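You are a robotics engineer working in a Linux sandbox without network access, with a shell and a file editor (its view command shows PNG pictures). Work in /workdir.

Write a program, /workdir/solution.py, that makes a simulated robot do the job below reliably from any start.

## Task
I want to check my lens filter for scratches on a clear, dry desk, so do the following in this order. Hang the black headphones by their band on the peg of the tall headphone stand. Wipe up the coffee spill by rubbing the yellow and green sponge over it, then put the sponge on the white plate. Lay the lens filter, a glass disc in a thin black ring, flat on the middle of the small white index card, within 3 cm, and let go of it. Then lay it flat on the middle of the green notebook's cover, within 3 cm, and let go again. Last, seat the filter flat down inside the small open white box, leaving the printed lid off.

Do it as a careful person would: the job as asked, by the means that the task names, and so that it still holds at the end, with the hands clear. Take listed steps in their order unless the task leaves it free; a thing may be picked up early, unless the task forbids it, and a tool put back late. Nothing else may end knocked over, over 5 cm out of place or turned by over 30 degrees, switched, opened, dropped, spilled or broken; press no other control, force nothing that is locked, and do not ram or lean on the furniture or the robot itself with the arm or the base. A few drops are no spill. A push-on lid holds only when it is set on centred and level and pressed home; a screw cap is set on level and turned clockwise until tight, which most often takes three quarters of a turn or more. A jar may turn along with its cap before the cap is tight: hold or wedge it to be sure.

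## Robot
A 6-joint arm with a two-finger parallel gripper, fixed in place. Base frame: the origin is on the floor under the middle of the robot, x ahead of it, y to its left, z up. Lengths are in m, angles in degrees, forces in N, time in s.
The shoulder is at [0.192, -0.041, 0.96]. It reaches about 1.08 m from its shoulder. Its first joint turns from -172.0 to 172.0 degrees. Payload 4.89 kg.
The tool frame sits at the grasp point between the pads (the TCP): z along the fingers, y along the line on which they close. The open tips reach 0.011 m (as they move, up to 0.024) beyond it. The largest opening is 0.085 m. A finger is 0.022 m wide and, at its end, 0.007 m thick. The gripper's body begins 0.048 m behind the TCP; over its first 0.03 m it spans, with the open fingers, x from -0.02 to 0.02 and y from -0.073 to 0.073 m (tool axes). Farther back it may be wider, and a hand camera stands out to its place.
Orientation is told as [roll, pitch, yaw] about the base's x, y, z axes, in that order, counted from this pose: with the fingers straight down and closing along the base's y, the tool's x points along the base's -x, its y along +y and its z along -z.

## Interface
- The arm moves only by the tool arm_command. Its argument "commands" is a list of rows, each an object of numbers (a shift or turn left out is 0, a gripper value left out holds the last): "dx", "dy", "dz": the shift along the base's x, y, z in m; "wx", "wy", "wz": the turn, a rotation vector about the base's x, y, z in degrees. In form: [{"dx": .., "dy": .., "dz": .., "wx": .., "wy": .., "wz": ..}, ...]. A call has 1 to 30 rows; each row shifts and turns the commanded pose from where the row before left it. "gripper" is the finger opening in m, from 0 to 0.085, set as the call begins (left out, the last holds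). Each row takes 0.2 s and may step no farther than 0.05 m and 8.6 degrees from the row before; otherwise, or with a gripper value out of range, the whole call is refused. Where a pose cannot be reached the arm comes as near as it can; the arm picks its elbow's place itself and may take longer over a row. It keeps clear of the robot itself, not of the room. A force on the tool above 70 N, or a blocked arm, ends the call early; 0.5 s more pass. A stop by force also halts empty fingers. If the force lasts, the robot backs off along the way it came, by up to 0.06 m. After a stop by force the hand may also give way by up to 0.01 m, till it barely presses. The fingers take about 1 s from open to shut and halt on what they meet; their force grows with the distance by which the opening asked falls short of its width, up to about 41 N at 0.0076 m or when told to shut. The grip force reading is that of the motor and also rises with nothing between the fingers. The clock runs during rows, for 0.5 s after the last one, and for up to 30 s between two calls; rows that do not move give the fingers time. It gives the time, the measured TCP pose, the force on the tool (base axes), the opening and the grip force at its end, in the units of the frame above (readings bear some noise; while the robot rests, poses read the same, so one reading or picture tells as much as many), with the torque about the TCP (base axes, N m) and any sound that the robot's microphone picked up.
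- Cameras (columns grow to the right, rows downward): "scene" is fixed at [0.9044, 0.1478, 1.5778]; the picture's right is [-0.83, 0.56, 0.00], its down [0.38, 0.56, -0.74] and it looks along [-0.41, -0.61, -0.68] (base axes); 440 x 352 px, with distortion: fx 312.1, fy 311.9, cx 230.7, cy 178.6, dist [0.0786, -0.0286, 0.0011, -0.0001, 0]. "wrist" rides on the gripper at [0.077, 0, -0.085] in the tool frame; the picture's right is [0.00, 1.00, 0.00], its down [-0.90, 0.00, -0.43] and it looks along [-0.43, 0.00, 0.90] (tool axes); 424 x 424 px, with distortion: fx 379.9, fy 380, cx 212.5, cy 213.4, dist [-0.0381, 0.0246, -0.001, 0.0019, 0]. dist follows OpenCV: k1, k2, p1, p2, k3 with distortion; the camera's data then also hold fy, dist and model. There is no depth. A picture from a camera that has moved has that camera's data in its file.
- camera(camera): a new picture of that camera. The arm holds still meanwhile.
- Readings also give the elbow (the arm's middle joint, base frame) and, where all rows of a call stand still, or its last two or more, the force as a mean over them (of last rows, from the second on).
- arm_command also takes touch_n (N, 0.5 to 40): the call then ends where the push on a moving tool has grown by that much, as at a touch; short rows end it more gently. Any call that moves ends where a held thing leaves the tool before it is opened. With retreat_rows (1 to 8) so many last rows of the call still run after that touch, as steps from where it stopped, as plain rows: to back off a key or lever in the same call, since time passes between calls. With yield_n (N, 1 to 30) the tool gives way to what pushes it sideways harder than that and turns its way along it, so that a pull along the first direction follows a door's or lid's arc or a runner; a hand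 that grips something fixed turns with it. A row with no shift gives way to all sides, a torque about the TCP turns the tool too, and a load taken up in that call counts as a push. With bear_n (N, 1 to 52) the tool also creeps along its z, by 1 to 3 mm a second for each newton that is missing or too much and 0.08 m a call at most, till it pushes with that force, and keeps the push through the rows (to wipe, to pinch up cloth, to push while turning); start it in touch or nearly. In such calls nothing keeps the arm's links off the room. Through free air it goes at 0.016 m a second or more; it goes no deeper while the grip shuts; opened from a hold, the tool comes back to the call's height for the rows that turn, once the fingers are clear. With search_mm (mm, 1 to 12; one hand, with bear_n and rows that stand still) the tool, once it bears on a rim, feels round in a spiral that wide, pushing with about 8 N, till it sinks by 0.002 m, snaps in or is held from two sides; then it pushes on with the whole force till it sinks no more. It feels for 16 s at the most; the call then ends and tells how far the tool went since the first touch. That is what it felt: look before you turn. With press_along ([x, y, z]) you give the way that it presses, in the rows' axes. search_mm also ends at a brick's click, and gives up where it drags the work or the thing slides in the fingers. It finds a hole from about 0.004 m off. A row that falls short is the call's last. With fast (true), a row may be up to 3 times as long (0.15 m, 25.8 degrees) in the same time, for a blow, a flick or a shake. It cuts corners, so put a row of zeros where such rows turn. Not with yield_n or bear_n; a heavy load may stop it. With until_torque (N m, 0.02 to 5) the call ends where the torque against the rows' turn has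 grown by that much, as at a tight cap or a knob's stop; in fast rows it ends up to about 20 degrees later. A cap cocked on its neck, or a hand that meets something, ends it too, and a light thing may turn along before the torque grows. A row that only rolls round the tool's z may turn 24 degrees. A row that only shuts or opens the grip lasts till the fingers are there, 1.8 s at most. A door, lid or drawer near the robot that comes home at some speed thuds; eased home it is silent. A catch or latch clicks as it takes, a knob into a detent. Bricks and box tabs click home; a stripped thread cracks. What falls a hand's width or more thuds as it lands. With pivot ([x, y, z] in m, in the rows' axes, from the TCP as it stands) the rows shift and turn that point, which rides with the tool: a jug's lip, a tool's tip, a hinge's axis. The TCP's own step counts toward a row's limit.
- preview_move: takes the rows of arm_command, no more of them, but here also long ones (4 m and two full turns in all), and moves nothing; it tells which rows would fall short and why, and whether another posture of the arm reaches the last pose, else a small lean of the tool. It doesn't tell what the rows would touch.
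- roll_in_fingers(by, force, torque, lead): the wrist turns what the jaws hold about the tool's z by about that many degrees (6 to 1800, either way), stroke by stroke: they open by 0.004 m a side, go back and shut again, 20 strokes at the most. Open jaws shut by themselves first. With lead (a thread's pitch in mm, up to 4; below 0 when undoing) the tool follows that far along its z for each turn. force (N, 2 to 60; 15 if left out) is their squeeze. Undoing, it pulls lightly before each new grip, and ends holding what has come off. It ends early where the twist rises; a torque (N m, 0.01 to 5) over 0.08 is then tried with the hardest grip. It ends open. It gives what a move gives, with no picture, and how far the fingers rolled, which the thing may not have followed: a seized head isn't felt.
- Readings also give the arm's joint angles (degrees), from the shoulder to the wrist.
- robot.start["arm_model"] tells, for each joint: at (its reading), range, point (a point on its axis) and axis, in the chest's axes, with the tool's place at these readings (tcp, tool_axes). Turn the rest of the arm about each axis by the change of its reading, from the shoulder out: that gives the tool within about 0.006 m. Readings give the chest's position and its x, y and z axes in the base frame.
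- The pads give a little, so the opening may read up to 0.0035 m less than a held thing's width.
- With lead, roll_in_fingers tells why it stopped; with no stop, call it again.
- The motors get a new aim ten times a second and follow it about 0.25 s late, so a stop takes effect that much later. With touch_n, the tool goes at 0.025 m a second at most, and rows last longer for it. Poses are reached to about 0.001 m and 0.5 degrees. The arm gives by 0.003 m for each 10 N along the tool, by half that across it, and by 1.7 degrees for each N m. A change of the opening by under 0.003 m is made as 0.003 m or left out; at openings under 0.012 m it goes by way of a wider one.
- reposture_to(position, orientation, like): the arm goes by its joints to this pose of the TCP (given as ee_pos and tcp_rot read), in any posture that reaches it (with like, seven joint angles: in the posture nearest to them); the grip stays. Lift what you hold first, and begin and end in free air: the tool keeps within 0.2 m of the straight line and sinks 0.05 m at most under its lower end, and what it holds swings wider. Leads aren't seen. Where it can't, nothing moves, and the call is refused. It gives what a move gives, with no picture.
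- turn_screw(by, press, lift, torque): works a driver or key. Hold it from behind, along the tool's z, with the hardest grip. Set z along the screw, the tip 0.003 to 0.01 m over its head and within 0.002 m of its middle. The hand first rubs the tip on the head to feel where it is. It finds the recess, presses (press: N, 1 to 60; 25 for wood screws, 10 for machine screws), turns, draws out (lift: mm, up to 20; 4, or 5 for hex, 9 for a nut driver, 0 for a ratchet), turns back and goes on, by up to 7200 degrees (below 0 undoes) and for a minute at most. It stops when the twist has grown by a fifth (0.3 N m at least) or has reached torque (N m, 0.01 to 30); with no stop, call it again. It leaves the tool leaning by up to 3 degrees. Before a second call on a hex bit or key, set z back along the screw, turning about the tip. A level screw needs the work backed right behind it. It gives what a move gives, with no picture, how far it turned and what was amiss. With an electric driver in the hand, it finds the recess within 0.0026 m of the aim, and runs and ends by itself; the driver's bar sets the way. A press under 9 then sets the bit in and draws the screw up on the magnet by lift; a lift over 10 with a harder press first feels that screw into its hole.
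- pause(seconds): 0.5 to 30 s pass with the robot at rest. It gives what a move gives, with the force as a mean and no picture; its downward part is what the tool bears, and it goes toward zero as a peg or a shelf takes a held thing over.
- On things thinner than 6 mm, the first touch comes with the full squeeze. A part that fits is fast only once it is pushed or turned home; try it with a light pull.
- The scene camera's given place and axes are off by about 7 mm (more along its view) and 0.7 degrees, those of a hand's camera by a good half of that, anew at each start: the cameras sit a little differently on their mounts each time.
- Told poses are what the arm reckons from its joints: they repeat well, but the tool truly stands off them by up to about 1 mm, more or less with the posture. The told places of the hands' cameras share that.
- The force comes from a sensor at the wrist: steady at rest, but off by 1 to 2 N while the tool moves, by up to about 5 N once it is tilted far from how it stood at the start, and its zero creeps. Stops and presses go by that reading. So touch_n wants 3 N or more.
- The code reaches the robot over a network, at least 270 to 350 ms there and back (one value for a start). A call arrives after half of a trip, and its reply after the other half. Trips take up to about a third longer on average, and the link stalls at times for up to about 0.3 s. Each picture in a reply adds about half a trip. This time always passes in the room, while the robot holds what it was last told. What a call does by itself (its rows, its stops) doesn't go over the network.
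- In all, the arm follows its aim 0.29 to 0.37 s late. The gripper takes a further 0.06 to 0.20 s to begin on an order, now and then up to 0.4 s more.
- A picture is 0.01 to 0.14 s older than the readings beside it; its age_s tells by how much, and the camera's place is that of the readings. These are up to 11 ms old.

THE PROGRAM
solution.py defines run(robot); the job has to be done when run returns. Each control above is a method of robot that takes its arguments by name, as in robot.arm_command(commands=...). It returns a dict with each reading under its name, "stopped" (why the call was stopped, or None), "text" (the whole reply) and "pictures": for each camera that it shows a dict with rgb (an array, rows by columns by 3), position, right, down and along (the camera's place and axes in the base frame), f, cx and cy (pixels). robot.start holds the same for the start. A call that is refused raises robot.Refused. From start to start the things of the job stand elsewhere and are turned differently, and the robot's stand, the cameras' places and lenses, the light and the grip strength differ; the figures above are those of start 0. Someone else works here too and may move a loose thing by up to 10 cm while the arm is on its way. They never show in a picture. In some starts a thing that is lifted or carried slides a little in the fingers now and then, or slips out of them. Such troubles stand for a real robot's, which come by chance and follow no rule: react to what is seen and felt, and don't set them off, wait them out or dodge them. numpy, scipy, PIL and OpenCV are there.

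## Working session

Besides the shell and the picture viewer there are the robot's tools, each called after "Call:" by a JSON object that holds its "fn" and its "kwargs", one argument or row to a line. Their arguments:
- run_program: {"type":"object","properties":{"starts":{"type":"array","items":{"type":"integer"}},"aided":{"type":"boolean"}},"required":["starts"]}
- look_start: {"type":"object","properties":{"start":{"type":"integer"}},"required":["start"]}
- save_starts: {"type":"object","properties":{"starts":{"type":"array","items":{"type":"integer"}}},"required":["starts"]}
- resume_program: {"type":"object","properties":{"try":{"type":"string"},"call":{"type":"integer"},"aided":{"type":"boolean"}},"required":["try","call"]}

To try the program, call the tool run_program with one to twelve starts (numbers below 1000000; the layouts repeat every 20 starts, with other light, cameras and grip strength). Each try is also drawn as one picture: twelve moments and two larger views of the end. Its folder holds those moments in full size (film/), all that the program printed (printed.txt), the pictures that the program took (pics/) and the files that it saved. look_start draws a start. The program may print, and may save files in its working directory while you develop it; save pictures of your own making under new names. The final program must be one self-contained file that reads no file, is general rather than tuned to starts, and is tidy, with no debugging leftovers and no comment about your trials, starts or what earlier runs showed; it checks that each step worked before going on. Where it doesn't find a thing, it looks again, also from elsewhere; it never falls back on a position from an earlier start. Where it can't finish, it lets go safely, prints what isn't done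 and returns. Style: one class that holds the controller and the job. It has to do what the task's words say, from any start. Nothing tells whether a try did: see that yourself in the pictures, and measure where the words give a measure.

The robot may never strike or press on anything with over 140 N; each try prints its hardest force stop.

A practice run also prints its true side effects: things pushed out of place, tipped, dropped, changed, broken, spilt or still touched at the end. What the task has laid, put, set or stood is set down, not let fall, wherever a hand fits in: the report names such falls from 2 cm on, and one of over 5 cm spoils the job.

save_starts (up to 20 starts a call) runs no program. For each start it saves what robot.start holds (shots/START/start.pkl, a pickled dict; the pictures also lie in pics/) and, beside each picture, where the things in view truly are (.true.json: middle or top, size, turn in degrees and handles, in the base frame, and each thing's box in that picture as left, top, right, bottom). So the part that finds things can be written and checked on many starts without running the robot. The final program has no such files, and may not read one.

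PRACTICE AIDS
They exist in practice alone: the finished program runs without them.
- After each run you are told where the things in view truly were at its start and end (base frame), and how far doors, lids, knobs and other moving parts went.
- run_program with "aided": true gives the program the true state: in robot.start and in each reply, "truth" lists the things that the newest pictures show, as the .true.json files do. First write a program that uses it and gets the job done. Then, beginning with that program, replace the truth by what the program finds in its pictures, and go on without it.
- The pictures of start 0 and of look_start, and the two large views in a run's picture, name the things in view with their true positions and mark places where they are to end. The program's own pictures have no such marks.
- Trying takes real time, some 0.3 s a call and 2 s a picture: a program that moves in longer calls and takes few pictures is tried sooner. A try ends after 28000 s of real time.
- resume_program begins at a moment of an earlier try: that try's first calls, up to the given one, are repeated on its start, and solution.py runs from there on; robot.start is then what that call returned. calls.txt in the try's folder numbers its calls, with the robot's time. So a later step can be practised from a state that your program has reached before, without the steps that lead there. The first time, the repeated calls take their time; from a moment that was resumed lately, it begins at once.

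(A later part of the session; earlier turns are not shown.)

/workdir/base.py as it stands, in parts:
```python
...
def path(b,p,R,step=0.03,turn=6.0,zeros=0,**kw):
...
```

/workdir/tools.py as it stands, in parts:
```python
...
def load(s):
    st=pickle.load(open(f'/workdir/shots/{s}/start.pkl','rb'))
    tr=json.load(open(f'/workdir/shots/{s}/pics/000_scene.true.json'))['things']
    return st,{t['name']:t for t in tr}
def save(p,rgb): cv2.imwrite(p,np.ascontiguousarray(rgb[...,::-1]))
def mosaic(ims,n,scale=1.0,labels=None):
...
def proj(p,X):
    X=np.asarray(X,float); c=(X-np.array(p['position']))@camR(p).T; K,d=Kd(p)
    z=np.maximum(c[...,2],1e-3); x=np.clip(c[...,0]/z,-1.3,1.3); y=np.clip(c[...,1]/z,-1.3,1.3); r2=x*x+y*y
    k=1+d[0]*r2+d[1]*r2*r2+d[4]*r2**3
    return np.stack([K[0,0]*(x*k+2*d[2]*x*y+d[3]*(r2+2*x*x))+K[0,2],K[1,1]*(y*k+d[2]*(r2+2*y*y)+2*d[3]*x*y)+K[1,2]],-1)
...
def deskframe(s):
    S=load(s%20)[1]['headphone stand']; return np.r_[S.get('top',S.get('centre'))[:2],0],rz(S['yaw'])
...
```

Call:
{"fn": "run_program", "kwargs": {
  "starts": [2000,2001,2002,2003,2004,2005,2006,2007,2008,2009]
}}

```text
start 2000: the program ran to its end; ended at 494 s after 207 calls; force stops 0; side effects: none; picture: runs/043_start2000/film.png
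truly, at the start (base frame, m): headphones middle [0.219, -0.965, 0.802], turned -135.0 degrees; headphone stand top [0.704, -0.648, 1.036], turned -135.0 degrees; sponge middle [0.743, -0.219, 0.776]; side plate middle [0.842, -0.459, 0.77], turned -135.0 degrees; lens filter middle [0.163, -0.714, 0.763], turned -135.0 degrees; index card middle [0.424, -0.735, 0.761], turned -135.0 degrees; notebook middle [0.46, -0.53, 0.766], turned -135.0 degrees; lens box top [0.276, -0.629, 0.764], turned -135.0 degrees
truly, at the end (base frame, m): headphones middle [0.688, -0.631, 0.94], turned -138.0 degrees; headphone stand top [0.704, -0.648, 1.036], turned -135.0 degrees; sponge middle [0.841, -0.461, 0.782]; side plate middle [0.842, -0.459, 0.77], turned -135.0 degrees; lens filter middle [0.276, -0.629, 0.767], turned 141.0 degrees; index card middle [0.424, -0.735, 0.761], turned -135.0 degrees; notebook middle [0.46, -0.53, 0.766], turned -135.0 degrees; lens box top [0.276, -0.629, 0.764], turned -135.0 degrees
truly, parts that move: caps lock key slides from 0 (shut) to 4 (open) mm: -0 at the start, -0 to -0 on the way, -0 at the end; shift key slides from 0 (shut) to 4 (open) mm: -0 at the start, -0 to -0 on the way, -0 at the end; space key slides from 0 (shut) to 4 (open) mm: -0 at the start, -0 to -0 on the way, -0 at the end; curved monitor turns from -8 (shut) to 14 (open) degrees: -0 at the start, -0 to -0 on the way, -0 at the end; escape key slides from 0 (shut) to 4 (open) mm: -0 at the start, -0 to -0 on the way, -0 at the end; function one key slides from 0 (shut) to 4 (open) mm: -0 at the start, -0 to -0 on the way, -0 at the end; function two key slides from 0 (shut) to 4 (open) mm: -0 at the start, -0 to -0 on the way, -0 at the end; backtick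 key slides from 0 (shut) to 4 (open) mm: -0 at the start, -0 to -0 on the way, -0 at the end
All steps are done.

start 2001: the program ran to its end; ended at 461 s after 191 calls; force stops 0; side effects: none; picture: runs/043_start2001/film.png
truly, at the start (base frame, m): headphones middle [0.29, -0.824, 0.802], turned -135.0 degrees; headphone stand top [0.775, -0.506, 1.036], turned -135.0 degrees; sponge middle [0.793, -0.045, 0.776]; side plate middle [0.854, -0.313, 0.77], turned -37.0 degrees; lens filter middle [0.31, -0.599, 0.763], turned -82.0 degrees; index card middle [0.495, -0.594, 0.761], turned -135.0 degrees; notebook middle [0.505, -0.336, 0.766], turned -62.0 degrees; lens box top [0.414, -0.523, 0.764], turned 132.0 degrees
truly, at the end (base frame, m): headphones middle [0.757, -0.487, 0.94], turned -131.0 degrees; headphone stand top [0.775, -0.506, 1.036], turned -135.0 degrees; sponge middle [0.853, -0.314, 0.782]; side plate middle [0.854, -0.313, 0.77], turned -37.0 degrees; lens filter middle [0.414, -0.523, 0.767], turned -92.0 degrees; index card middle [0.495, -0.594, 0.761], turned -135.0 degrees; notebook middle [0.505, -0.336, 0.766], turned -62.0 degrees; lens box top [0.414, -0.523, 0.764], turned 132.0 degrees
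truly, parts that move: microphone turns from -90 (shut) to 90 (open) degrees: -0 at the start, -0 to -0 on the way, -0 at the end; curved monitor turns from -8 (shut) to 14 (open) degrees: -0 at the start, -0 to -0 on the way, -0 at the end; shift key slides from 0 (shut) to 4 (open) mm: -0 at the start, -0 to -0 on the way, -0 at the end; space key slides from 0 (shut) to 4 (open) mm: -0 at the start, -0 to -0 on the way, -0 at the end; function five key slides from 0 (shut) to 4 (open) mm: -0 at the start, -0 to -0 on the way, -0 at the end; function six key slides from 0 (shut) to 4 (open) mm: -0 at the start, -0 to -0 on the way, -0 at the end; function seven key slides from 0 (shut) to 4 (open) mm: -0 at the start, -0 to -0 on the way, -0 at the end; function eight key slides from 0 (shut) to 4 (open) mm: -0 at the start, -0 to -0 on the way, -0 at the end
All steps are done.

start 2002: the program ran to its end; ended at 489 s after 228 calls; force stops 0; side effects: none; picture: runs/043_start2002/film.png
truly, at the start (base frame, m): headphones middle [0.113, -0.859, 0.802], turned -135.0 degrees; headphone stand top [0.598, -0.542, 1.036], turned -135.0 degrees; sponge middle [0.574, -0.137, 0.776]; side plate middle [0.673, -0.317, 0.77], turned -47.0 degrees; lens filter middle [0.017, -0.642, 0.763], turned 127.0 degrees; index card middle [0.276, -0.59, 0.761], turned 100.0 degrees; notebook middle [0.395, -0.391, 0.766], turned 72.0 degrees; lens box top [0.151, -0.472, 0.764], turned -158.0 degrees
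truly, at the end (base frame, m): headphones middle [0.584, -0.527, 0.94], turned -136.0 degrees; headphone stand top [0.598, -0.542, 1.036], turned -135.0 degrees; sponge middle [0.675, -0.319, 0.782]; side plate middle [0.673, -0.317, 0.77], turned -47.0 degrees; lens filter middle [0.152, -0.472, 0.767], turned 116.0 degrees; index card middle [0.276, -0.59, 0.761], turned 100.0 degrees; notebook middle [0.395, -0.391, 0.766], turned 72.0 degrees; lens box top [0.151, -0.472, 0.764], turned -158.0 degrees
truly, parts that move: function four key slides from 0 (shut) to 4 (open) mm: -0 at the start, -0 to -0 on the way, -0 at the end; function five key slides from 0 (shut) to 4 (open) mm: -0 at the start, -0 to -0 on the way, -0 at the end; function three key slides from 0 (shut) to 4 (open) mm: -0 at the start, -0 to -0 on the way, -0 at the end; function six key slides from 0 (shut) to 4 (open) mm: -0 at the start, -0 to -0 on the way, -0 at the end; function two key slides from 0 (shut) to 4 (open) mm: -0 at the start, -0 to -0 on the way, -0 at the end; function seven key slides from 0 (shut) to 4 (open) mm: -0 at the start, -0 to -0 on the way, -0 at the end; curved monitor turns from -8 (shut) to 14 (open) degrees: -0 at the start, -0 to -0 on the way, -0 at the end; escape key slides from 0 (shut) to 4 (open) mm: -0 at the start, -0 to -0 on the way, -0 at the end
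The hand lost the filter.
All steps are done.

start 2003: the program ran to its end; ended at 532 s after 226 calls; force stops 0; side effects: none; picture: runs/043_start2003/film.png
truly, at the start (base frame, m): headphones middle [0.113, -0.93, 0.802], turned -135.0 degrees; headphone stand top [0.598, -0.612, 1.036], turned -135.0 degrees; sponge middle [0.709, -0.138, 0.776]; side plate middle [0.709, -0.438, 0.77], turned 145.0 degrees; lens filter middle [0.084, -0.684, 0.763], turned 118.0 degrees; index card middle [0.318, -0.7, 0.761], turned -135.0 degrees; notebook middle [0.384, -0.517, 0.766], turned 138.0 degrees; lens box top [0.224, -0.636, 0.764], turned -123.0 degrees; microphone middle [-0.339, -0.797, 1.199], turned to -0.0 degrees (shut -90.0, open 90.0)
truly, at the end (base frame, m): headphones middle [0.582, -0.596, 0.94], turned -139.0 degrees; headphone stand top [0.598, -0.612, 1.036], turned -135.0 degrees; sponge middle [0.709, -0.44, 0.782]; side plate middle [0.709, -0.438, 0.77], turned 145.0 degrees; lens filter middle [0.225, -0.636, 0.767], turned -120.0 degrees; index card middle [0.319, -0.7, 0.761], turned -134.0 degrees; notebook middle [0.384, -0.517, 0.766], turned 138.0 degrees; lens box top [0.224, -0.636, 0.764], turned -123.0 degrees
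truly, parts that move: microphone turns from -90 (shut) to 90 (open) degrees: -0 at the start, -0 to -0 on the way, -0 at the end; escape key slides from 0 (shut) to 4 (open) mm: -0 at the start, -0 to -0 on the way, -0 at the end; function one key slides from 0 (shut) to 4 (open) mm: -0 at the start, -0 to -0 on the way, -0 at the end; function two key slides from 0 (shut) to 4 (open) mm: -0 at the start, -0 to -0 on the way, -0 at the end; function three key slides from 0 (shut) to 4 (open) mm: -0 at the start, -0 to -0 on the way, -0 at the end; backtick key slides from 0 (shut) to 4 (open) mm: -0 at the start, -0 to -0 on the way, -0 at the end; function four key slides from 0 (shut) to 4 (open) mm: -0 at the start, -0 to -0 on the way, -0 at the end; one key slides from 0 (shut) to 4 (open) mm: -0 at the start, -0 to -0 on the way, -0 at the end
All steps are done.

start 2004: the program ran to its end; ended at 483 s after 210 calls; force stops 0; side effects: none; picture: runs/043_start2004/film.png
truly, at the start (base frame, m): headphones middle [0.149, -0.824, 0.802], turned -135.0 degrees; headphone stand top [0.634, -0.506, 1.036], turned -135.0 degrees; sponge middle [0.598, -0.032, 0.776]; side plate middle [0.771, -0.318, 0.77], turned -135.0 degrees; lens filter middle [0.033, -0.63, 0.763], turned -58.0 degrees; index card middle [0.309, -0.532, 0.761], turned -126.0 degrees; notebook middle [0.418, -0.343, 0.766], turned -30.0 degrees; lens box top [0.187, -0.478, 0.764], turned 27.0 degrees; filter box middle [0.187, -0.478, 0.775], turned 27.0 degrees
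truly, at the end (base frame, m): headphones middle [0.618, -0.491, 0.94], turned -139.0 degrees; headphone stand top [0.634, -0.506, 1.036], turned -135.0 degrees; sponge middle [0.773, -0.322, 0.782]; side plate middle [0.771, -0.318, 0.77], turned -135.0 degrees; lens filter middle [0.187, -0.478, 0.767], turned -5.0 degrees; index card middle [0.309, -0.533, 0.761], turned -126.0 degrees; notebook middle [0.414, -0.344, 0.766], turned -28.0 degrees; lens box top [0.187, -0.478, 0.764], turned 27.0 degrees
truly, parts that move: caps lock key slides from 0 (shut) to 4 (open) mm: -0 at the start, -0 to -0 on the way, -0 at the end; curved monitor turns from -8 (shut) to 14 (open) degrees: -0 at the start, -0 to -0 on the way, -0 at the end; shift key slides from 0 (shut) to 4 (open) mm: -0 at the start, -0 to -0 on the way, -0 at the end; space key slides from 0 (shut) to 4 (open) mm: -0 at the start, -0 to -0 on the way, -0 at the end; function five key slides from 0 (shut) to 4 (open) mm: -0 at the start, -0 to -0 on the way, -0 at the end; function four key slides from 0 (shut) to 4 (open) mm: -0 at the start, -0 to -0 on the way, -0 at the end; function six key slides from 0 (shut) to 4 (open) mm: -0 at the start, -0 to -0 on the way, -0 at the end; function three key slides from 0 (shut) to 4 (open) mm: -0 at the start, -0 to -0 on the way, -0 at the end
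The hand lost the filter.
All steps are done.

start 2005: the program ran to its end; ended at 502 s after 208 calls; force stops 0; side effects: none; picture: runs/043_start2005/film.png
truly, at the start (base frame, m): headphones middle [0.29, -0.895, 0.802], turned -135.0 degrees; headphone stand top [0.775, -0.577, 1.036], turned -135.0 degrees; sponge middle [0.839, -0.027, 0.776]; side plate middle [0.912, -0.389, 0.77], turned -135.0 degrees; lens filter middle [0.218, -0.655, 0.763], turned -15.0 degrees; index card middle [0.477, -0.646, 0.761], turned -85.0 degrees; notebook middle [0.554, -0.513, 0.766], turned -134.0 degrees; lens box top [0.335, -0.514, 0.764], turned -8.0 degrees
truly, at the end (base frame, m): headphones middle [0.759, -0.559, 0.94], turned -150.0 degrees; headphone stand top [0.775, -0.577, 1.036], turned -135.0 degrees; sponge middle [0.914, -0.391, 0.782]; side plate middle [0.912, -0.389, 0.77], turned -135.0 degrees; lens filter middle [0.334, -0.514, 0.767], turned 30.0 degrees; index card middle [0.477, -0.647, 0.761], turned -86.0 degrees; notebook middle [0.554, -0.513, 0.766], turned -134.0 degrees; lens box top [0.335, -0.514, 0.764], turned -8.0 degrees
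truly, parts that move: escape key slides from 0 (shut) to 4 (open) mm: -0 at the start, -0 to -0 on the way, -0 at the end; function one key slides from 0 (shut) to 4 (open) mm: -0 at the start, -0 to -0 on the way, -0 at the end; function two key slides from 0 (shut) to 4 (open) mm: -0 at the start, -0 to -0 on the way, -0 at the end; function three key slides from 0 (shut) to 4 (open) mm: -0 at the start, -0 to -0 on the way, -0 at the end; backtick key slides from 0 (shut) to 4 (open) mm: -0 at the start, -0 to -0 on the way, -0 at the end; function four key slides from 0 (shut) to 4 (open) mm: -0 at the start, -0 to -0 on the way, -0 at the end; one key slides from 0 (shut) to 4 (open) mm: -0 at the start, -0 to -0 on the way, -0 at the end; tab key slides from 0 (shut) to 4 (open) mm: -0 at the start, -0 to -0 on the way, -0 at the end
All steps are done.

start 2006: the program ran to its end; ended at 501 s after 210 calls; force stops 0; side effects: none; picture: runs/043_start2006/film.png
truly, at the start (base frame, m): headphones middle [0.149, -0.895, 0.802], turned -135.0 degrees; headphone stand top [0.634, -0.577, 1.036], turned -135.0 degrees; sponge middle [0.737, -0.124, 0.776]; side plate middle [0.738, -0.387, 0.77], turned 141.0 degrees; lens filter middle [0.088, -0.618, 0.763], turned 30.0 degrees; index card middle [0.333, -0.685, 0.761], turned -79.0 degrees; notebook middle [0.335, -0.438, 0.766], turned -134.0 degrees; lens box top [0.214, -0.542, 0.764], turned 66.0 degrees
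truly, at the end (base frame, m): headphones middle [0.619, -0.562, 0.94], turned -139.0 degrees; headphone stand top [0.634, -0.577, 1.036], turned -135.0 degrees; sponge middle [0.741, -0.387, 0.782]; side plate middle [0.738, -0.387, 0.77], turned 141.0 degrees; lens filter middle [0.215, -0.543, 0.767], turned -24.0 degrees; index card middle [0.334, -0.685, 0.761], turned -78.0 degrees; notebook middle [0.335, -0.438, 0.766], turned -134.0 degrees; lens box top [0.214, -0.542, 0.764], turned 66.0 degrees
truly, parts that move: escape key slides from 0 (shut) to 4 (open) mm: -0 at the start, -0 to -0 on the way, -0 at the end; function one key slides from 0 (shut) to 4 (open) mm: -0 at the start, -0 to -0 on the way, -0 at the end; function two key slides from 0 (shut) to 4 (open) mm: -0 at the start, -0 to -0 on the way, -0 at the end; function three key slides from 0 (shut) to 4 (open) mm: -0 at the start, -0 to -0 on the way, -0 at the end; backtick key slides from 0 (shut) to 4 (open) mm: -0 at the start, -0 to -0 on the way, -0 at the end; one key slides from 0 (shut) to 4 (open) mm: -0 at the start, -0 to -0 on the way, -0 at the end; two key slides from 0 (shut) to 4 (open) mm: -0 at the start, -0 to -0 on the way, -0 at the end; function four key slides from 0 (shut) to 4 (open) mm: -0 at the start, -0 to -0 on the way, -0 at the end
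All steps are done.

start 2007: the program ran to its end; ended at 491 s after 199 calls; force stops 0; side effects: none; picture: runs/043_start2007/film.png
truly, at the start (base frame, m): headphones middle [0.184, -0.859, 0.802], turned -135.0 degrees; headphone stand top [0.669, -0.542, 1.036], turned -135.0 degrees; sponge middle [0.639, -0.054, 0.776]; side plate middle [0.782, -0.383, 0.77], turned 130.0 degrees; lens filter middle [0.155, -0.602, 0.763], turned -43.0 degrees; index card middle [0.369, -0.642, 0.761], turned 119.0 degrees; notebook middle [0.504, -0.45, 0.766], turned -61.0 degrees; lens box top [0.291, -0.495, 0.764], turned -51.0 degrees; microphone middle [-0.268, -0.726, 1.199], turned to -0.0 degrees (shut -90.0, open 90.0); control key middle [-0.051, -0.711, 0.785], slid to -0.0 (shut 0.0, open 0.004); caps lock key middle [-0.022, -0.736, 0.788], slid to -0.0 (shut 0.0, open 0.004); backtick key middle [0.014, -0.751, 0.792], slid to -0.0 (shut 0.0, open 0.004); tab key middle [-0.005, -0.744, 0.79], slid to -0.0 (shut 0.0, open 0.004); shift key middle [-0.04, -0.73, 0.787], slid to -0.0 (shut 0.0, open 0.004); escape key middle [0.034, -0.763, 0.795], slid to -0.0 (shut 0.0, open 0.004); meta key middle [-0.064, -0.731, 0.785], slid to -0.0 (shut 0.0, open 0.004)
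truly, at the end (base frame, m): headphones middle [0.654, -0.525, 0.94], turned -140.0 degrees; headphone stand top [0.669, -0.542, 1.036], turned -135.0 degrees; sponge middle [0.782, -0.383, 0.782]; side plate middle [0.782, -0.383, 0.77], turned 130.0 degrees; lens filter middle [0.291, -0.494, 0.767], turned -24.0 degrees; index card middle [0.369, -0.642, 0.761], turned 118.0 degrees; notebook middle [0.502, -0.457, 0.766], turned -61.0 degrees; lens box top [0.291, -0.495, 0.764], turned -51.0 degrees
truly, parts that move: microphone turns from -90 (shut) to 90 (open) degrees: -0 at the start, -0 to -0 on the way, -0 at the end; control key slides from 0 (shut) to 4 (open) mm: -0 at the start, -0 to -0 on the way, -0 at the end; caps lock key slides from 0 (shut) to 4 (open) mm: -0 at the start, -0 to -0 on the way, -0 at the end; backtick key slides from 0 (shut) to 4 (open) mm: -0 at the start, -0 to -0 on the way, -0 at the end; tab key slides from 0 (shut) to 4 (open) mm: -0 at the start, -0 to -0 on the way, -0 at the end; shift key slides from 0 (shut) to 4 (open) mm: -0 at the start, -0 to -0 on the way, -0 at the end; escape key slides from 0 (shut) to 4 (open) mm: -0 at the start, -0 to -0 on the way, -0 at the end; meta key slides from 0 (shut) to 4 (open) mm: -0 at the start, -0 to -0 on the way, -0 at the end
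All steps are done.

start 2008: the program ran to its end; ended at 441 s after 175 calls; force stops 0; side effects: none; picture: runs/043_start2008/film.png
truly, at the start (base frame, m): headphones middle [0.255, -0.789, 0.802], turned -135.0 degrees; headphone stand top [0.74, -0.471, 1.036], turned -135.0 degrees; sponge middle [0.904, -0.006, 0.776]; side plate middle [0.881, -0.319, 0.77], turned 47.0 degrees; lens filter middle [0.166, -0.548, 0.763], turned -165.0 degrees; index card middle [0.369, -0.59, 0.761], turned 136.0 degrees; notebook middle [0.516, -0.377, 0.766], turned 58.0 degrees; lens box top [0.293, -0.39, 0.764], turned 40.0 degrees
truly, at the end (base frame, m): headphones middle [0.722, -0.452, 0.939], turned -138.0 degrees; headphone stand top [0.74, -0.471, 1.036], turned -135.0 degrees; sponge middle [0.883, -0.32, 0.782]; side plate middle [0.881, -0.319, 0.77], turned 47.0 degrees; lens filter middle [0.293, -0.39, 0.767], turned 173.0 degrees; index card middle [0.37, -0.589, 0.761], turned 137.0 degrees; notebook middle [0.516, -0.377, 0.766], turned 58.0 degrees; lens box top [0.293, -0.39, 0.764], turned 40.0 degrees
truly, parts that move: curved monitor turns from -8 (shut) to 14 (open) degrees: -0 at the start, -0 to -0 on the way, -0 at the end; shift key slides from 0 (shut) to 4 (open) mm: -0 at the start, -0 to -0 on the way, -0 at the end; space key slides from 0 (shut) to 4 (open) mm: -0 at the start, -0 to -0 on the way, -0 at the end; monitor swivel turns from -15 (shut) to 15 (open) degrees: 0 at the start, 0 to 0 on the way, 0 at the end; function five key slides from 0 (shut) to 4 (open) mm: -0 at the start, -0 to -0 on the way, -0 at the end; function four key slides from 0 (shut) to 4 (open) mm: -0 at the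 start, -0 to -0 on the way, -0 at the end; function six key slides from 0 (shut) to 4 (open) mm: -0 at the start, -0 to -0 on the way, -0 at the end; function three key slides from 0 (shut) to 4 (open) mm: -0 at the start, -0 to -0 on the way, -0 at the end
All steps are done.

start 2009: the program ran to its end; ended at 553 s after 231 calls; force stops 0; side effects: none; picture: runs/043_start2009/film.png
truly, at the start (base frame, m): headphones middle [0.286, -0.779, 0.803], turned 131.0 degrees; headphone stand top [0.669, -0.542, 1.036], turned -135.0 degrees; sponge middle [0.651, -0.097, 0.776]; side plate middle [0.77, -0.341, 0.77], turned 133.0 degrees; lens filter middle [0.138, -0.581, 0.763], turned -63.0 degrees; index card middle [0.389, -0.629, 0.761], turned -135.0 degrees; notebook middle [0.506, -0.399, 0.766], turned 59.0 degrees; lens box top [0.209, -0.496, 0.764], turned 148.0 degrees
truly, at the end (base frame, m): headphones middle [0.652, -0.524, 0.94], turned -137.0 degrees; headphone stand top [0.669, -0.542, 1.036], turned -135.0 degrees; sponge middle [0.775, -0.342, 0.782]; side plate middle [0.77, -0.341, 0.77], turned 133.0 degrees; lens filter middle [0.209, -0.496, 0.767], turned -44.0 degrees; index card middle [0.389, -0.629, 0.761], turned -135.0 degrees; notebook middle [0.505, -0.4, 0.766], turned 59.0 degrees; lens box top [0.209, -0.496, 0.764], turned 148.0 degrees
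truly, parts that move: tab key slides from 0 (shut) to 4 (open) mm: -0 at the start, -0 to -0 on the way, -0 at the end; caps lock key slides from 0 (shut) to 4 (open) mm: -0 at the start, -0 to -0 on the way, -0 at the end; shift key slides from 0 (shut) to 4 (open) mm: -0 at the start, -0 to -0 on the way, -0 at the end; curved monitor turns from -8 (shut) to 14 (open) degrees: -0 at the start, -0 to -0 on the way, -0 at the end; control key slides from 0 (shut) to 4 (open) mm: -0 at the start, -0 to -0 on the way, -0 at the end; space key slides from 0 (shut) to 4 (open) mm: -0 at the start, -0 to -0 on the way, -0 at the end; escape key slides from 0 (shut) to 4 (open) mm: -0 at the start, -0 to -0 on the way, -0 at the end; backtick key slides from 0 (shut) to 4 (open) mm: -0 at the start, -0 to -0 on the way, -0 at the end
The hand lost the filter.
The hand lost the filter.
All steps are done.
```

```bash
cd /workdir; python t_verify.py 043 && cp tmp/a.png tmp/v1.png && python t_verify2.py 043 && cp tmp/a.png tmp/v2.png; grep -n -i "thud\|sound\|heard" runs/043_*/calls.txt | cut -c1-200 | head
```

```text
2000 ['card: 2 mm (max 2, 6 pics)', 'notebook: 1 mm (max 3, 4 pics)']
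2001 ['card: 1 mm (max 3, 5 pics)', 'notebook: 1 mm (max 4, 4 pics)']
2002 ['card: 1 mm (max 1, 5 pics)', 'notebook: 14 mm (max 37, 12 pics)']
2003 ['card: 0 mm (max 1, 6 pics)', 'notebook: 2 mm (max 4, 6 pics)']
2004 ['card: 1 mm (max 1, 7 pics)', 'notebook: 1 mm (max 3, 6 pics)']
2005 ['card: 0 mm (max 0, 6 pics)', 'notebook: 1 mm (max 3, 5 pics)']
2006 ['card: 10 mm (max 10, 5 pics)', 'notebook: 3 mm (max 4, 5 pics)']
2007 ['card: 1 mm (max 2, 5 pics)', 'notebook: 2 mm (max 3, 5 pics)']
2008 ['card: 0 mm (max 0, 5 pics)', 'notebook: 1 mm (max 2, 4 pics)']
2009 ['card: 1 mm (max 1, 4 pics)', 'notebook: 8 mm (max 10, 13 pics)']
2000 head@62 spon@93 filt@166 card@198 note@230
2001 head@40 spon@72 filt@147 card@180 note@212
2002 head@39 spon@72 filt@137 card@170 note@203 note@250(+3cm)
2003 head@64 spon@94 filt@186(+5cm) card@219 note@251
2004 head@40 spon@73 filt@141 card@174 card@200 note@232
2005 head@62 spon@92 filt@164 card@197 note@231
2006 head@61 spon@91 filt@168 card@200 note@233
2007 head@40 spon@72 filt@156 card@189 note@221
2008 head@41 spon@73 filt@131 card@164 note@196
2009 head@40 spon@73 filt@138 card@171 note@204 note@230 note@256
```

View /workdir/tmp/v1.png

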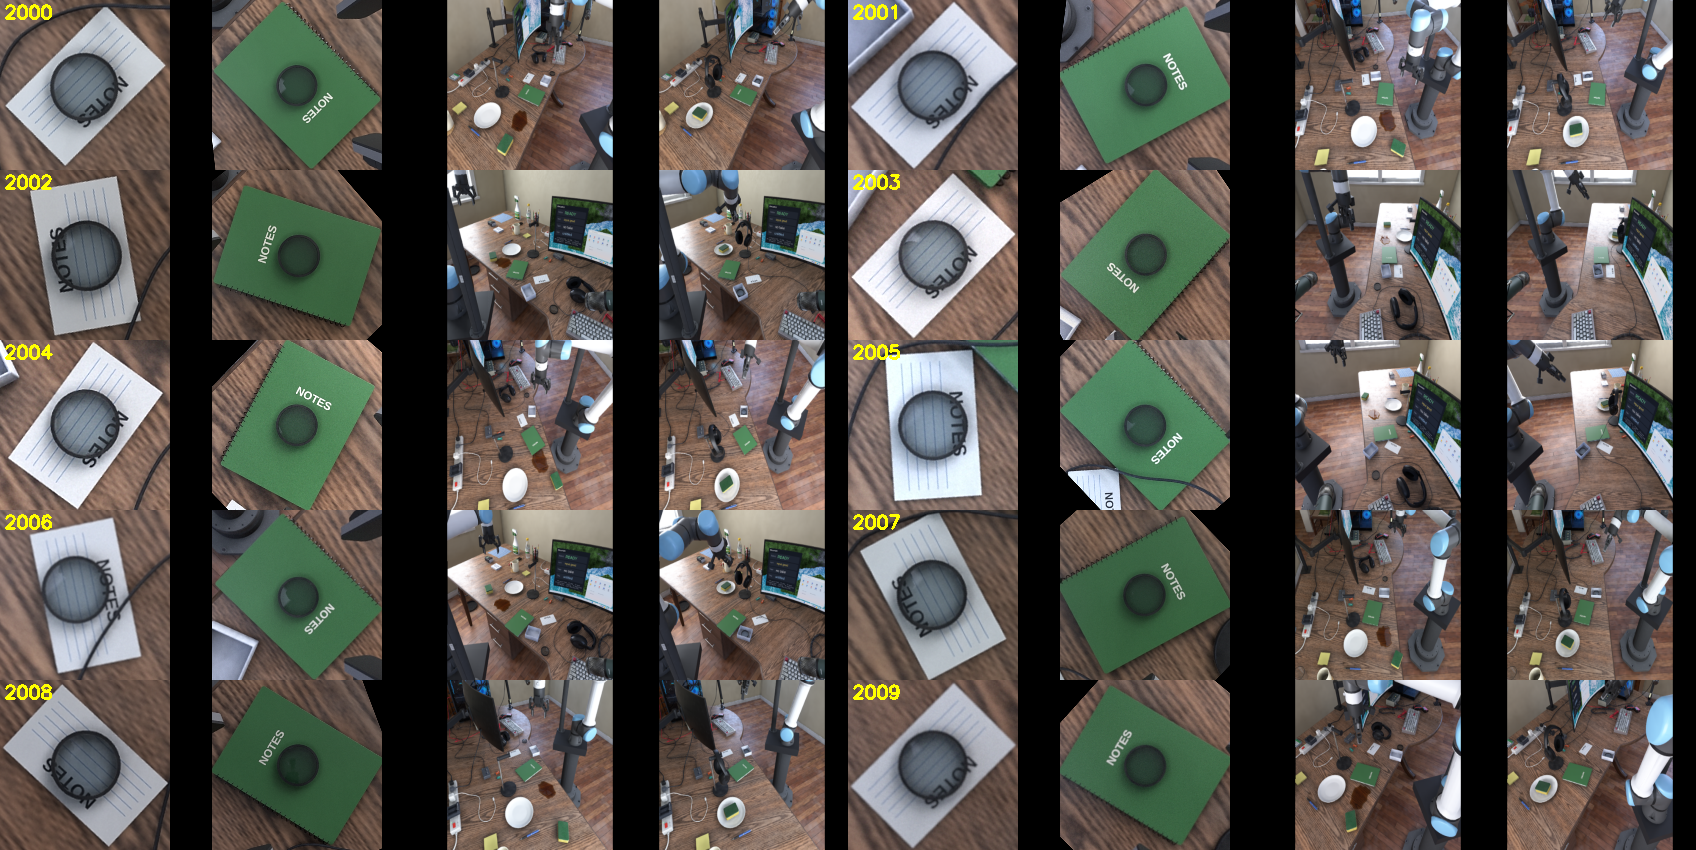

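View /workdir/tmp/v2.png

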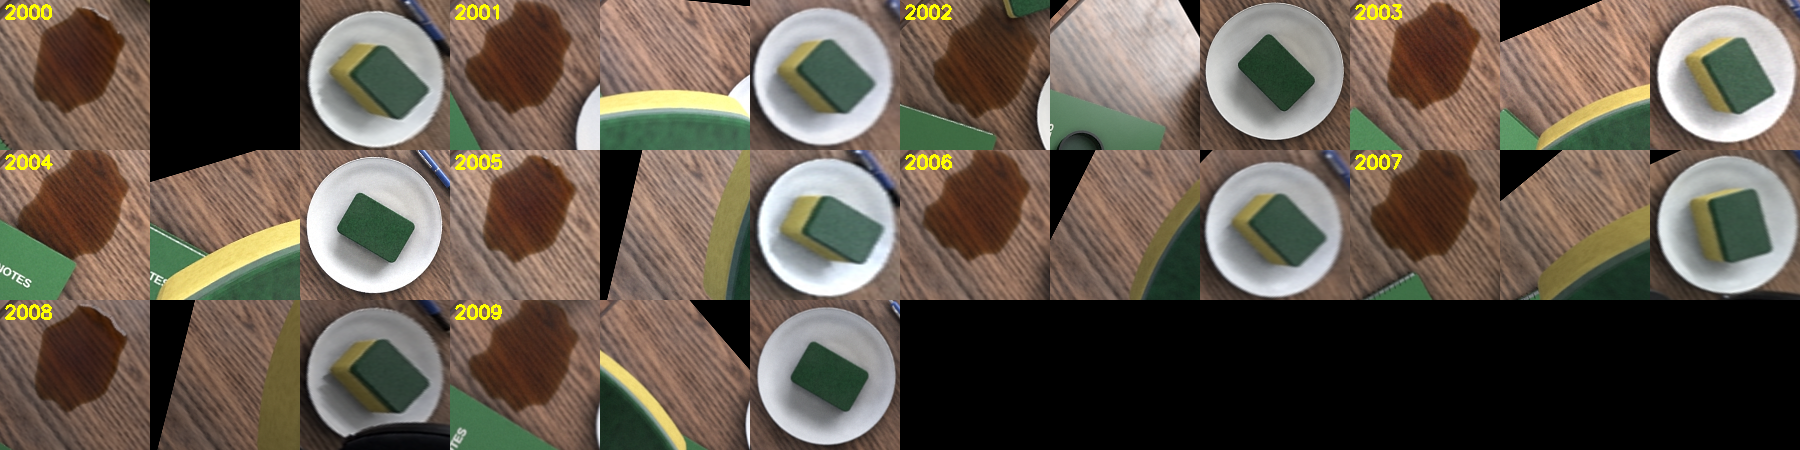

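```bash
cd /workdir && cat t_verify.py | head -50; sed -n '200,216p' runs/043_start2002/calls.txt | cut -c1-170; head -c 600 runs/043_start2002/calls.txt; ls runs/043_start2002/pics | wc -l; grep -n "def load_is_lost" -A22 solution.py
```

```text
"""measure card / notebook placements in the pictures of plain runs; show them with the wiped area"""
import sys,glob,json
from tools import *; import solution as S
from fake import Fake
from PIL import Image
def pics(dr):
    for f in sorted(glob.glob(dr+'/pics/*_wrist.json')):
        p=json.load(open(f)); p['rgb']=np.array(Image.open(f[:-5]+'.png').convert('RGB')); p['n']=int(f.split('/')[-1][:3]); yield p
rows=[];L=[]
for dr in sorted(glob.glob(f'/workdir/runs/{sys.argv[1]}_start*')):
    n=int(dr.split('start')[-1]); T=load(n%20)[1]; j=S.DeskJob(Fake(n)); j.desk=.76; j.gap=.085
    for k,nm in(('card','index card'),('notebook','notebook')): j.things[k]=(np.r_[T[nm]['centre'][:2],.76],rz(T[nm]['yaw']+90*(T[nm]['size'][1]>T[nm]['size'][0])))
    V=[]
    for p in pics(dr):
        A=camR(p).T@S.CAMERA_AXES; j.axes=A; j.place=np.array(p['position'])-A@S.CAMERA_PLACE
        v=j.view_of(p); v.n=p['n']; v.p=p; V.append(v)
    out=[]
    for k in('card','notebook'):
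        m=j.middle_of(k); got=None; res=[]
        for v in V[len(V)//3:]:
            x=j.project(v,m)
            if not(np.linalg.norm(v.place-m)>.26 and 90<x[0]<334 and 70<x[1]<260): continue
            b=S.best_of([j.fit(S.SHAPES[k],[v],j.things[k],reaches=r) for r in(S.CLOSE,S.WIDE)])
            mid=b.pose[0]+S.UP*S.SURFACES[k][2]; sh=j.shape_at('filter',(m,np.eye(3)))
            f=S.best_of([j.fit(sh,[v],(mid,np.eye(3)),reaches=r) for r in(S.CLOSE,S.WIDE)])
            if f.support>.8 and b.support>.28:
                res.append(np.linalg.norm(f.pose[0]-mid)); got=got or (v,mid)
        out.append(f'{k}: {np.median(res)*1000:.0f} mm (max {max(res)*1000:.0f}, {len(res)} pics)' if res else k+': NOT SEEN')
        r=.075 if k=='card' else .125
        rows.append(ortho(got[0].p,got[1][0]-r,got[1][0]+r-1e-6,got[1][1]-r+1e-6,got[1][1]+r,got[1][2],2*r/170) if got else np.zeros((170,170,3),np.uint8)); L.append(n if k=='card' else '')
    F=sorted(glob.glob(dr+'/film/*.png'))
    for f in(F[0],F[-1]):
        im=np.array(Image.open(f).convert('RGB')); rows.append(cv2.resize(im,(212,170),interpolation=cv2.INTER_AREA)); L.append('')
    print(n,out)
save('tmp/a.png',mosaic(rows,8,1.0,L))
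200 439.4 s camera
201 442.3 s arm_command
202 442.6 s camera
203 445.5 s arm_command
204 445.8 s camera
205 448.1 s arm_command
206 448.4 s camera
207 450.5 s arm_command
208 450.9 s camera
209 454.8 s arm_command
210 455.1 s camera
211 457.3 s arm_command
212 458.6 s arm_command
213 461.2 s arm_command
214 463.1 s arm_command
215 464.3 s arm_command
216 464.6 s camera
1 1.4 s arm_command
2 1.6 s camera
3 3.3 s arm_command
4 3.6 s camera
5 8.5 s arm_command
6 8.8 s camera
7 11.9 s arm_command
8 12.2 s camera
9 15.4 s arm_command
10 15.8 s camera
11 17.8 s arm_command
12 18.1 s camera
13 21.0 s arm_command
14 21.3 s camera
15 23.1 s arm_command
16 23.5 s camera
17 25.3 s arm_command
18 25.6 s camera
19 54.8 s arm_command
20 55.1 s camera
21 58.2 s arm_command
22 58.5 s camera
23 61.1 s arm_command
24 61.4 s camera
25 64.2 s arm_command
26 64.5 s camera
27 78.4 s arm_command
28 78.8 s camera
29 81.3 s arm_command
30 82.4 s arm_command
31 86.2 s arm_command
32 154
1081:    def load_is_lost(self):
1082-        """Tells whether the load has just left the fingers; it is then taken to lie under them."""
1083-        if not self.held or (self.reply["gripper_force"] > 2 and self.gap > self.held_gap / 2):
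1084-            return False
1085-        print(f"The hand lost the {self.held}.")
1086-        self.things[self.held] = self.at_rest(self.held, compose(self.pose, self.hold))
1087-        self.held = None
1088-        return True
1089-
1090-    def lower(self, most, touch=3.0, step=0.004):
1091-        """Sinks till something bears the hand or its load; tells whether that happened."""
1092-        self.shift(-most * UP, step, touch_n=touch)
1093-        return "force" in (self.reply["stopped"] or "")
1094-
1095-    def press_through(self, poses, force, step):
1096-        """Bears down on what the hand or its load touches, and moves level through the poses."""
1097-        pressing = dict(bear_n=force, press_along=[0.0, 0.0, -1.0])
1098-        self.command(np.zeros((3, 6)), **pressing)
1099-        self.follow([(level(place) + UP * self.place[2], axes) for place, axes in poses], step, **pressing)
1100-
1101-    def let_go(self, opening):
1102-        if self.held:
1103-            self.things[self.held] = compose(self.pose, self.hold)
```

```bash
cd /workdir && cat > t_verify3.py <<'E'
"""composite of the spill area after wiping, from all later wrist pictures of plain runs"""
import sys,glob,json
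from tools import *
from PIL import Image
def pics(dr):
    for f in sorted(glob.glob(dr+'/pics/*_wrist.json')):
        p=json.load(open(f)); p['rgb']=np.array(Image.open(f[:-5]+'.png').convert('RGB')); p['n']=int(f.split('/')[-1][:3]); yield p
ims=[];L=[]
for dr in sorted(glob.glob(f'/workdir/runs/{sys.argv[1]}_start*')):
    n=int(dr.split('start')[-1]); P=list(pics(dr)); o,D=deskframe(n); T=load(n%20)[1]
    o11,D11=deskframe(11); c=o+D@D11.T@(np.array([.566,-.192,0])-o11)
    sp=np.array(T['sponge']['centre'])
    k=[i for i,p in enumerate(P) if i>13 and np.linalg.norm(np.array(p['position'])-sp)<.2][0]+2
    xs=np.arange(-.12,.12,.0012); X=np.stack([*np.meshgrid(c[0]+xs,c[1]-xs),np.full((len(xs),)*2,.76)],-1)
    for Q in (P[:10],P[k:]):
        best=np.full(X.shape[:2],1e9); im=np.zeros((*X.shape[:2],3),np.uint8)
        for p in Q:
            uv=proj(p,X).astype(np.float32); d=X-np.array(p['position']); z=d@np.array(p['along'])
            v=cv2.remap(p['rgb'],uv[...,0],uv[...,1],cv2.INTER_LINEAR); r=np.linalg.norm(d,axis=-1)
            ok=(z>.1)&(uv[...,0]>2)&(uv[...,0]<421)&(uv[...,1]>2)&(uv[...,1]<(150 if Q[0] is P[k] and p['n']<P[k]['n']+45 else 240))&(p['position'][2]>.95)
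            s=np.where(ok,r**2/np.abs(d[...,2]),1e9); m=s<best; im[m]=v[m]; best[m]=s[m]
        ims.append(im); L.append(n if Q[0] is P[0] else '')
save('tmp/a.png',mosaic(ims,8,1.0,L))
E
python t_verify3.py 043; cp tmp/a.png tmp/v1.png; python - <<'E'
import sys,glob,json; sys.path.insert(0,'/workdir')
from tools import *
from PIL import Image
ims=[];L=[]
for n,lo,hi in((2002,180,252),(2004,170,202),(2009,186,260)):
    F=[f for f in sorted(glob.glob(f'/workdir/runs/043_start{n}/pics/*_wrist.png')) if lo<=int(f.split('/')[-1][:3])<=hi]
    keep=[f for f in F if json.load(open(f[:-4]+'.json'))['position'][2]<1.07]
    keep=[keep[int(i)] for i in np.linspace(0,len(keep)-1,10)]
    for f in keep: ims.append(np.array(Image.open(f).convert('RGB'))); L.append(f"{n}:{f.split('/')[-1][:3]}")
save('/workdir/tmp/v2.png',mosaic(ims,10,.4,L))
E
```

```text
(no output)
```

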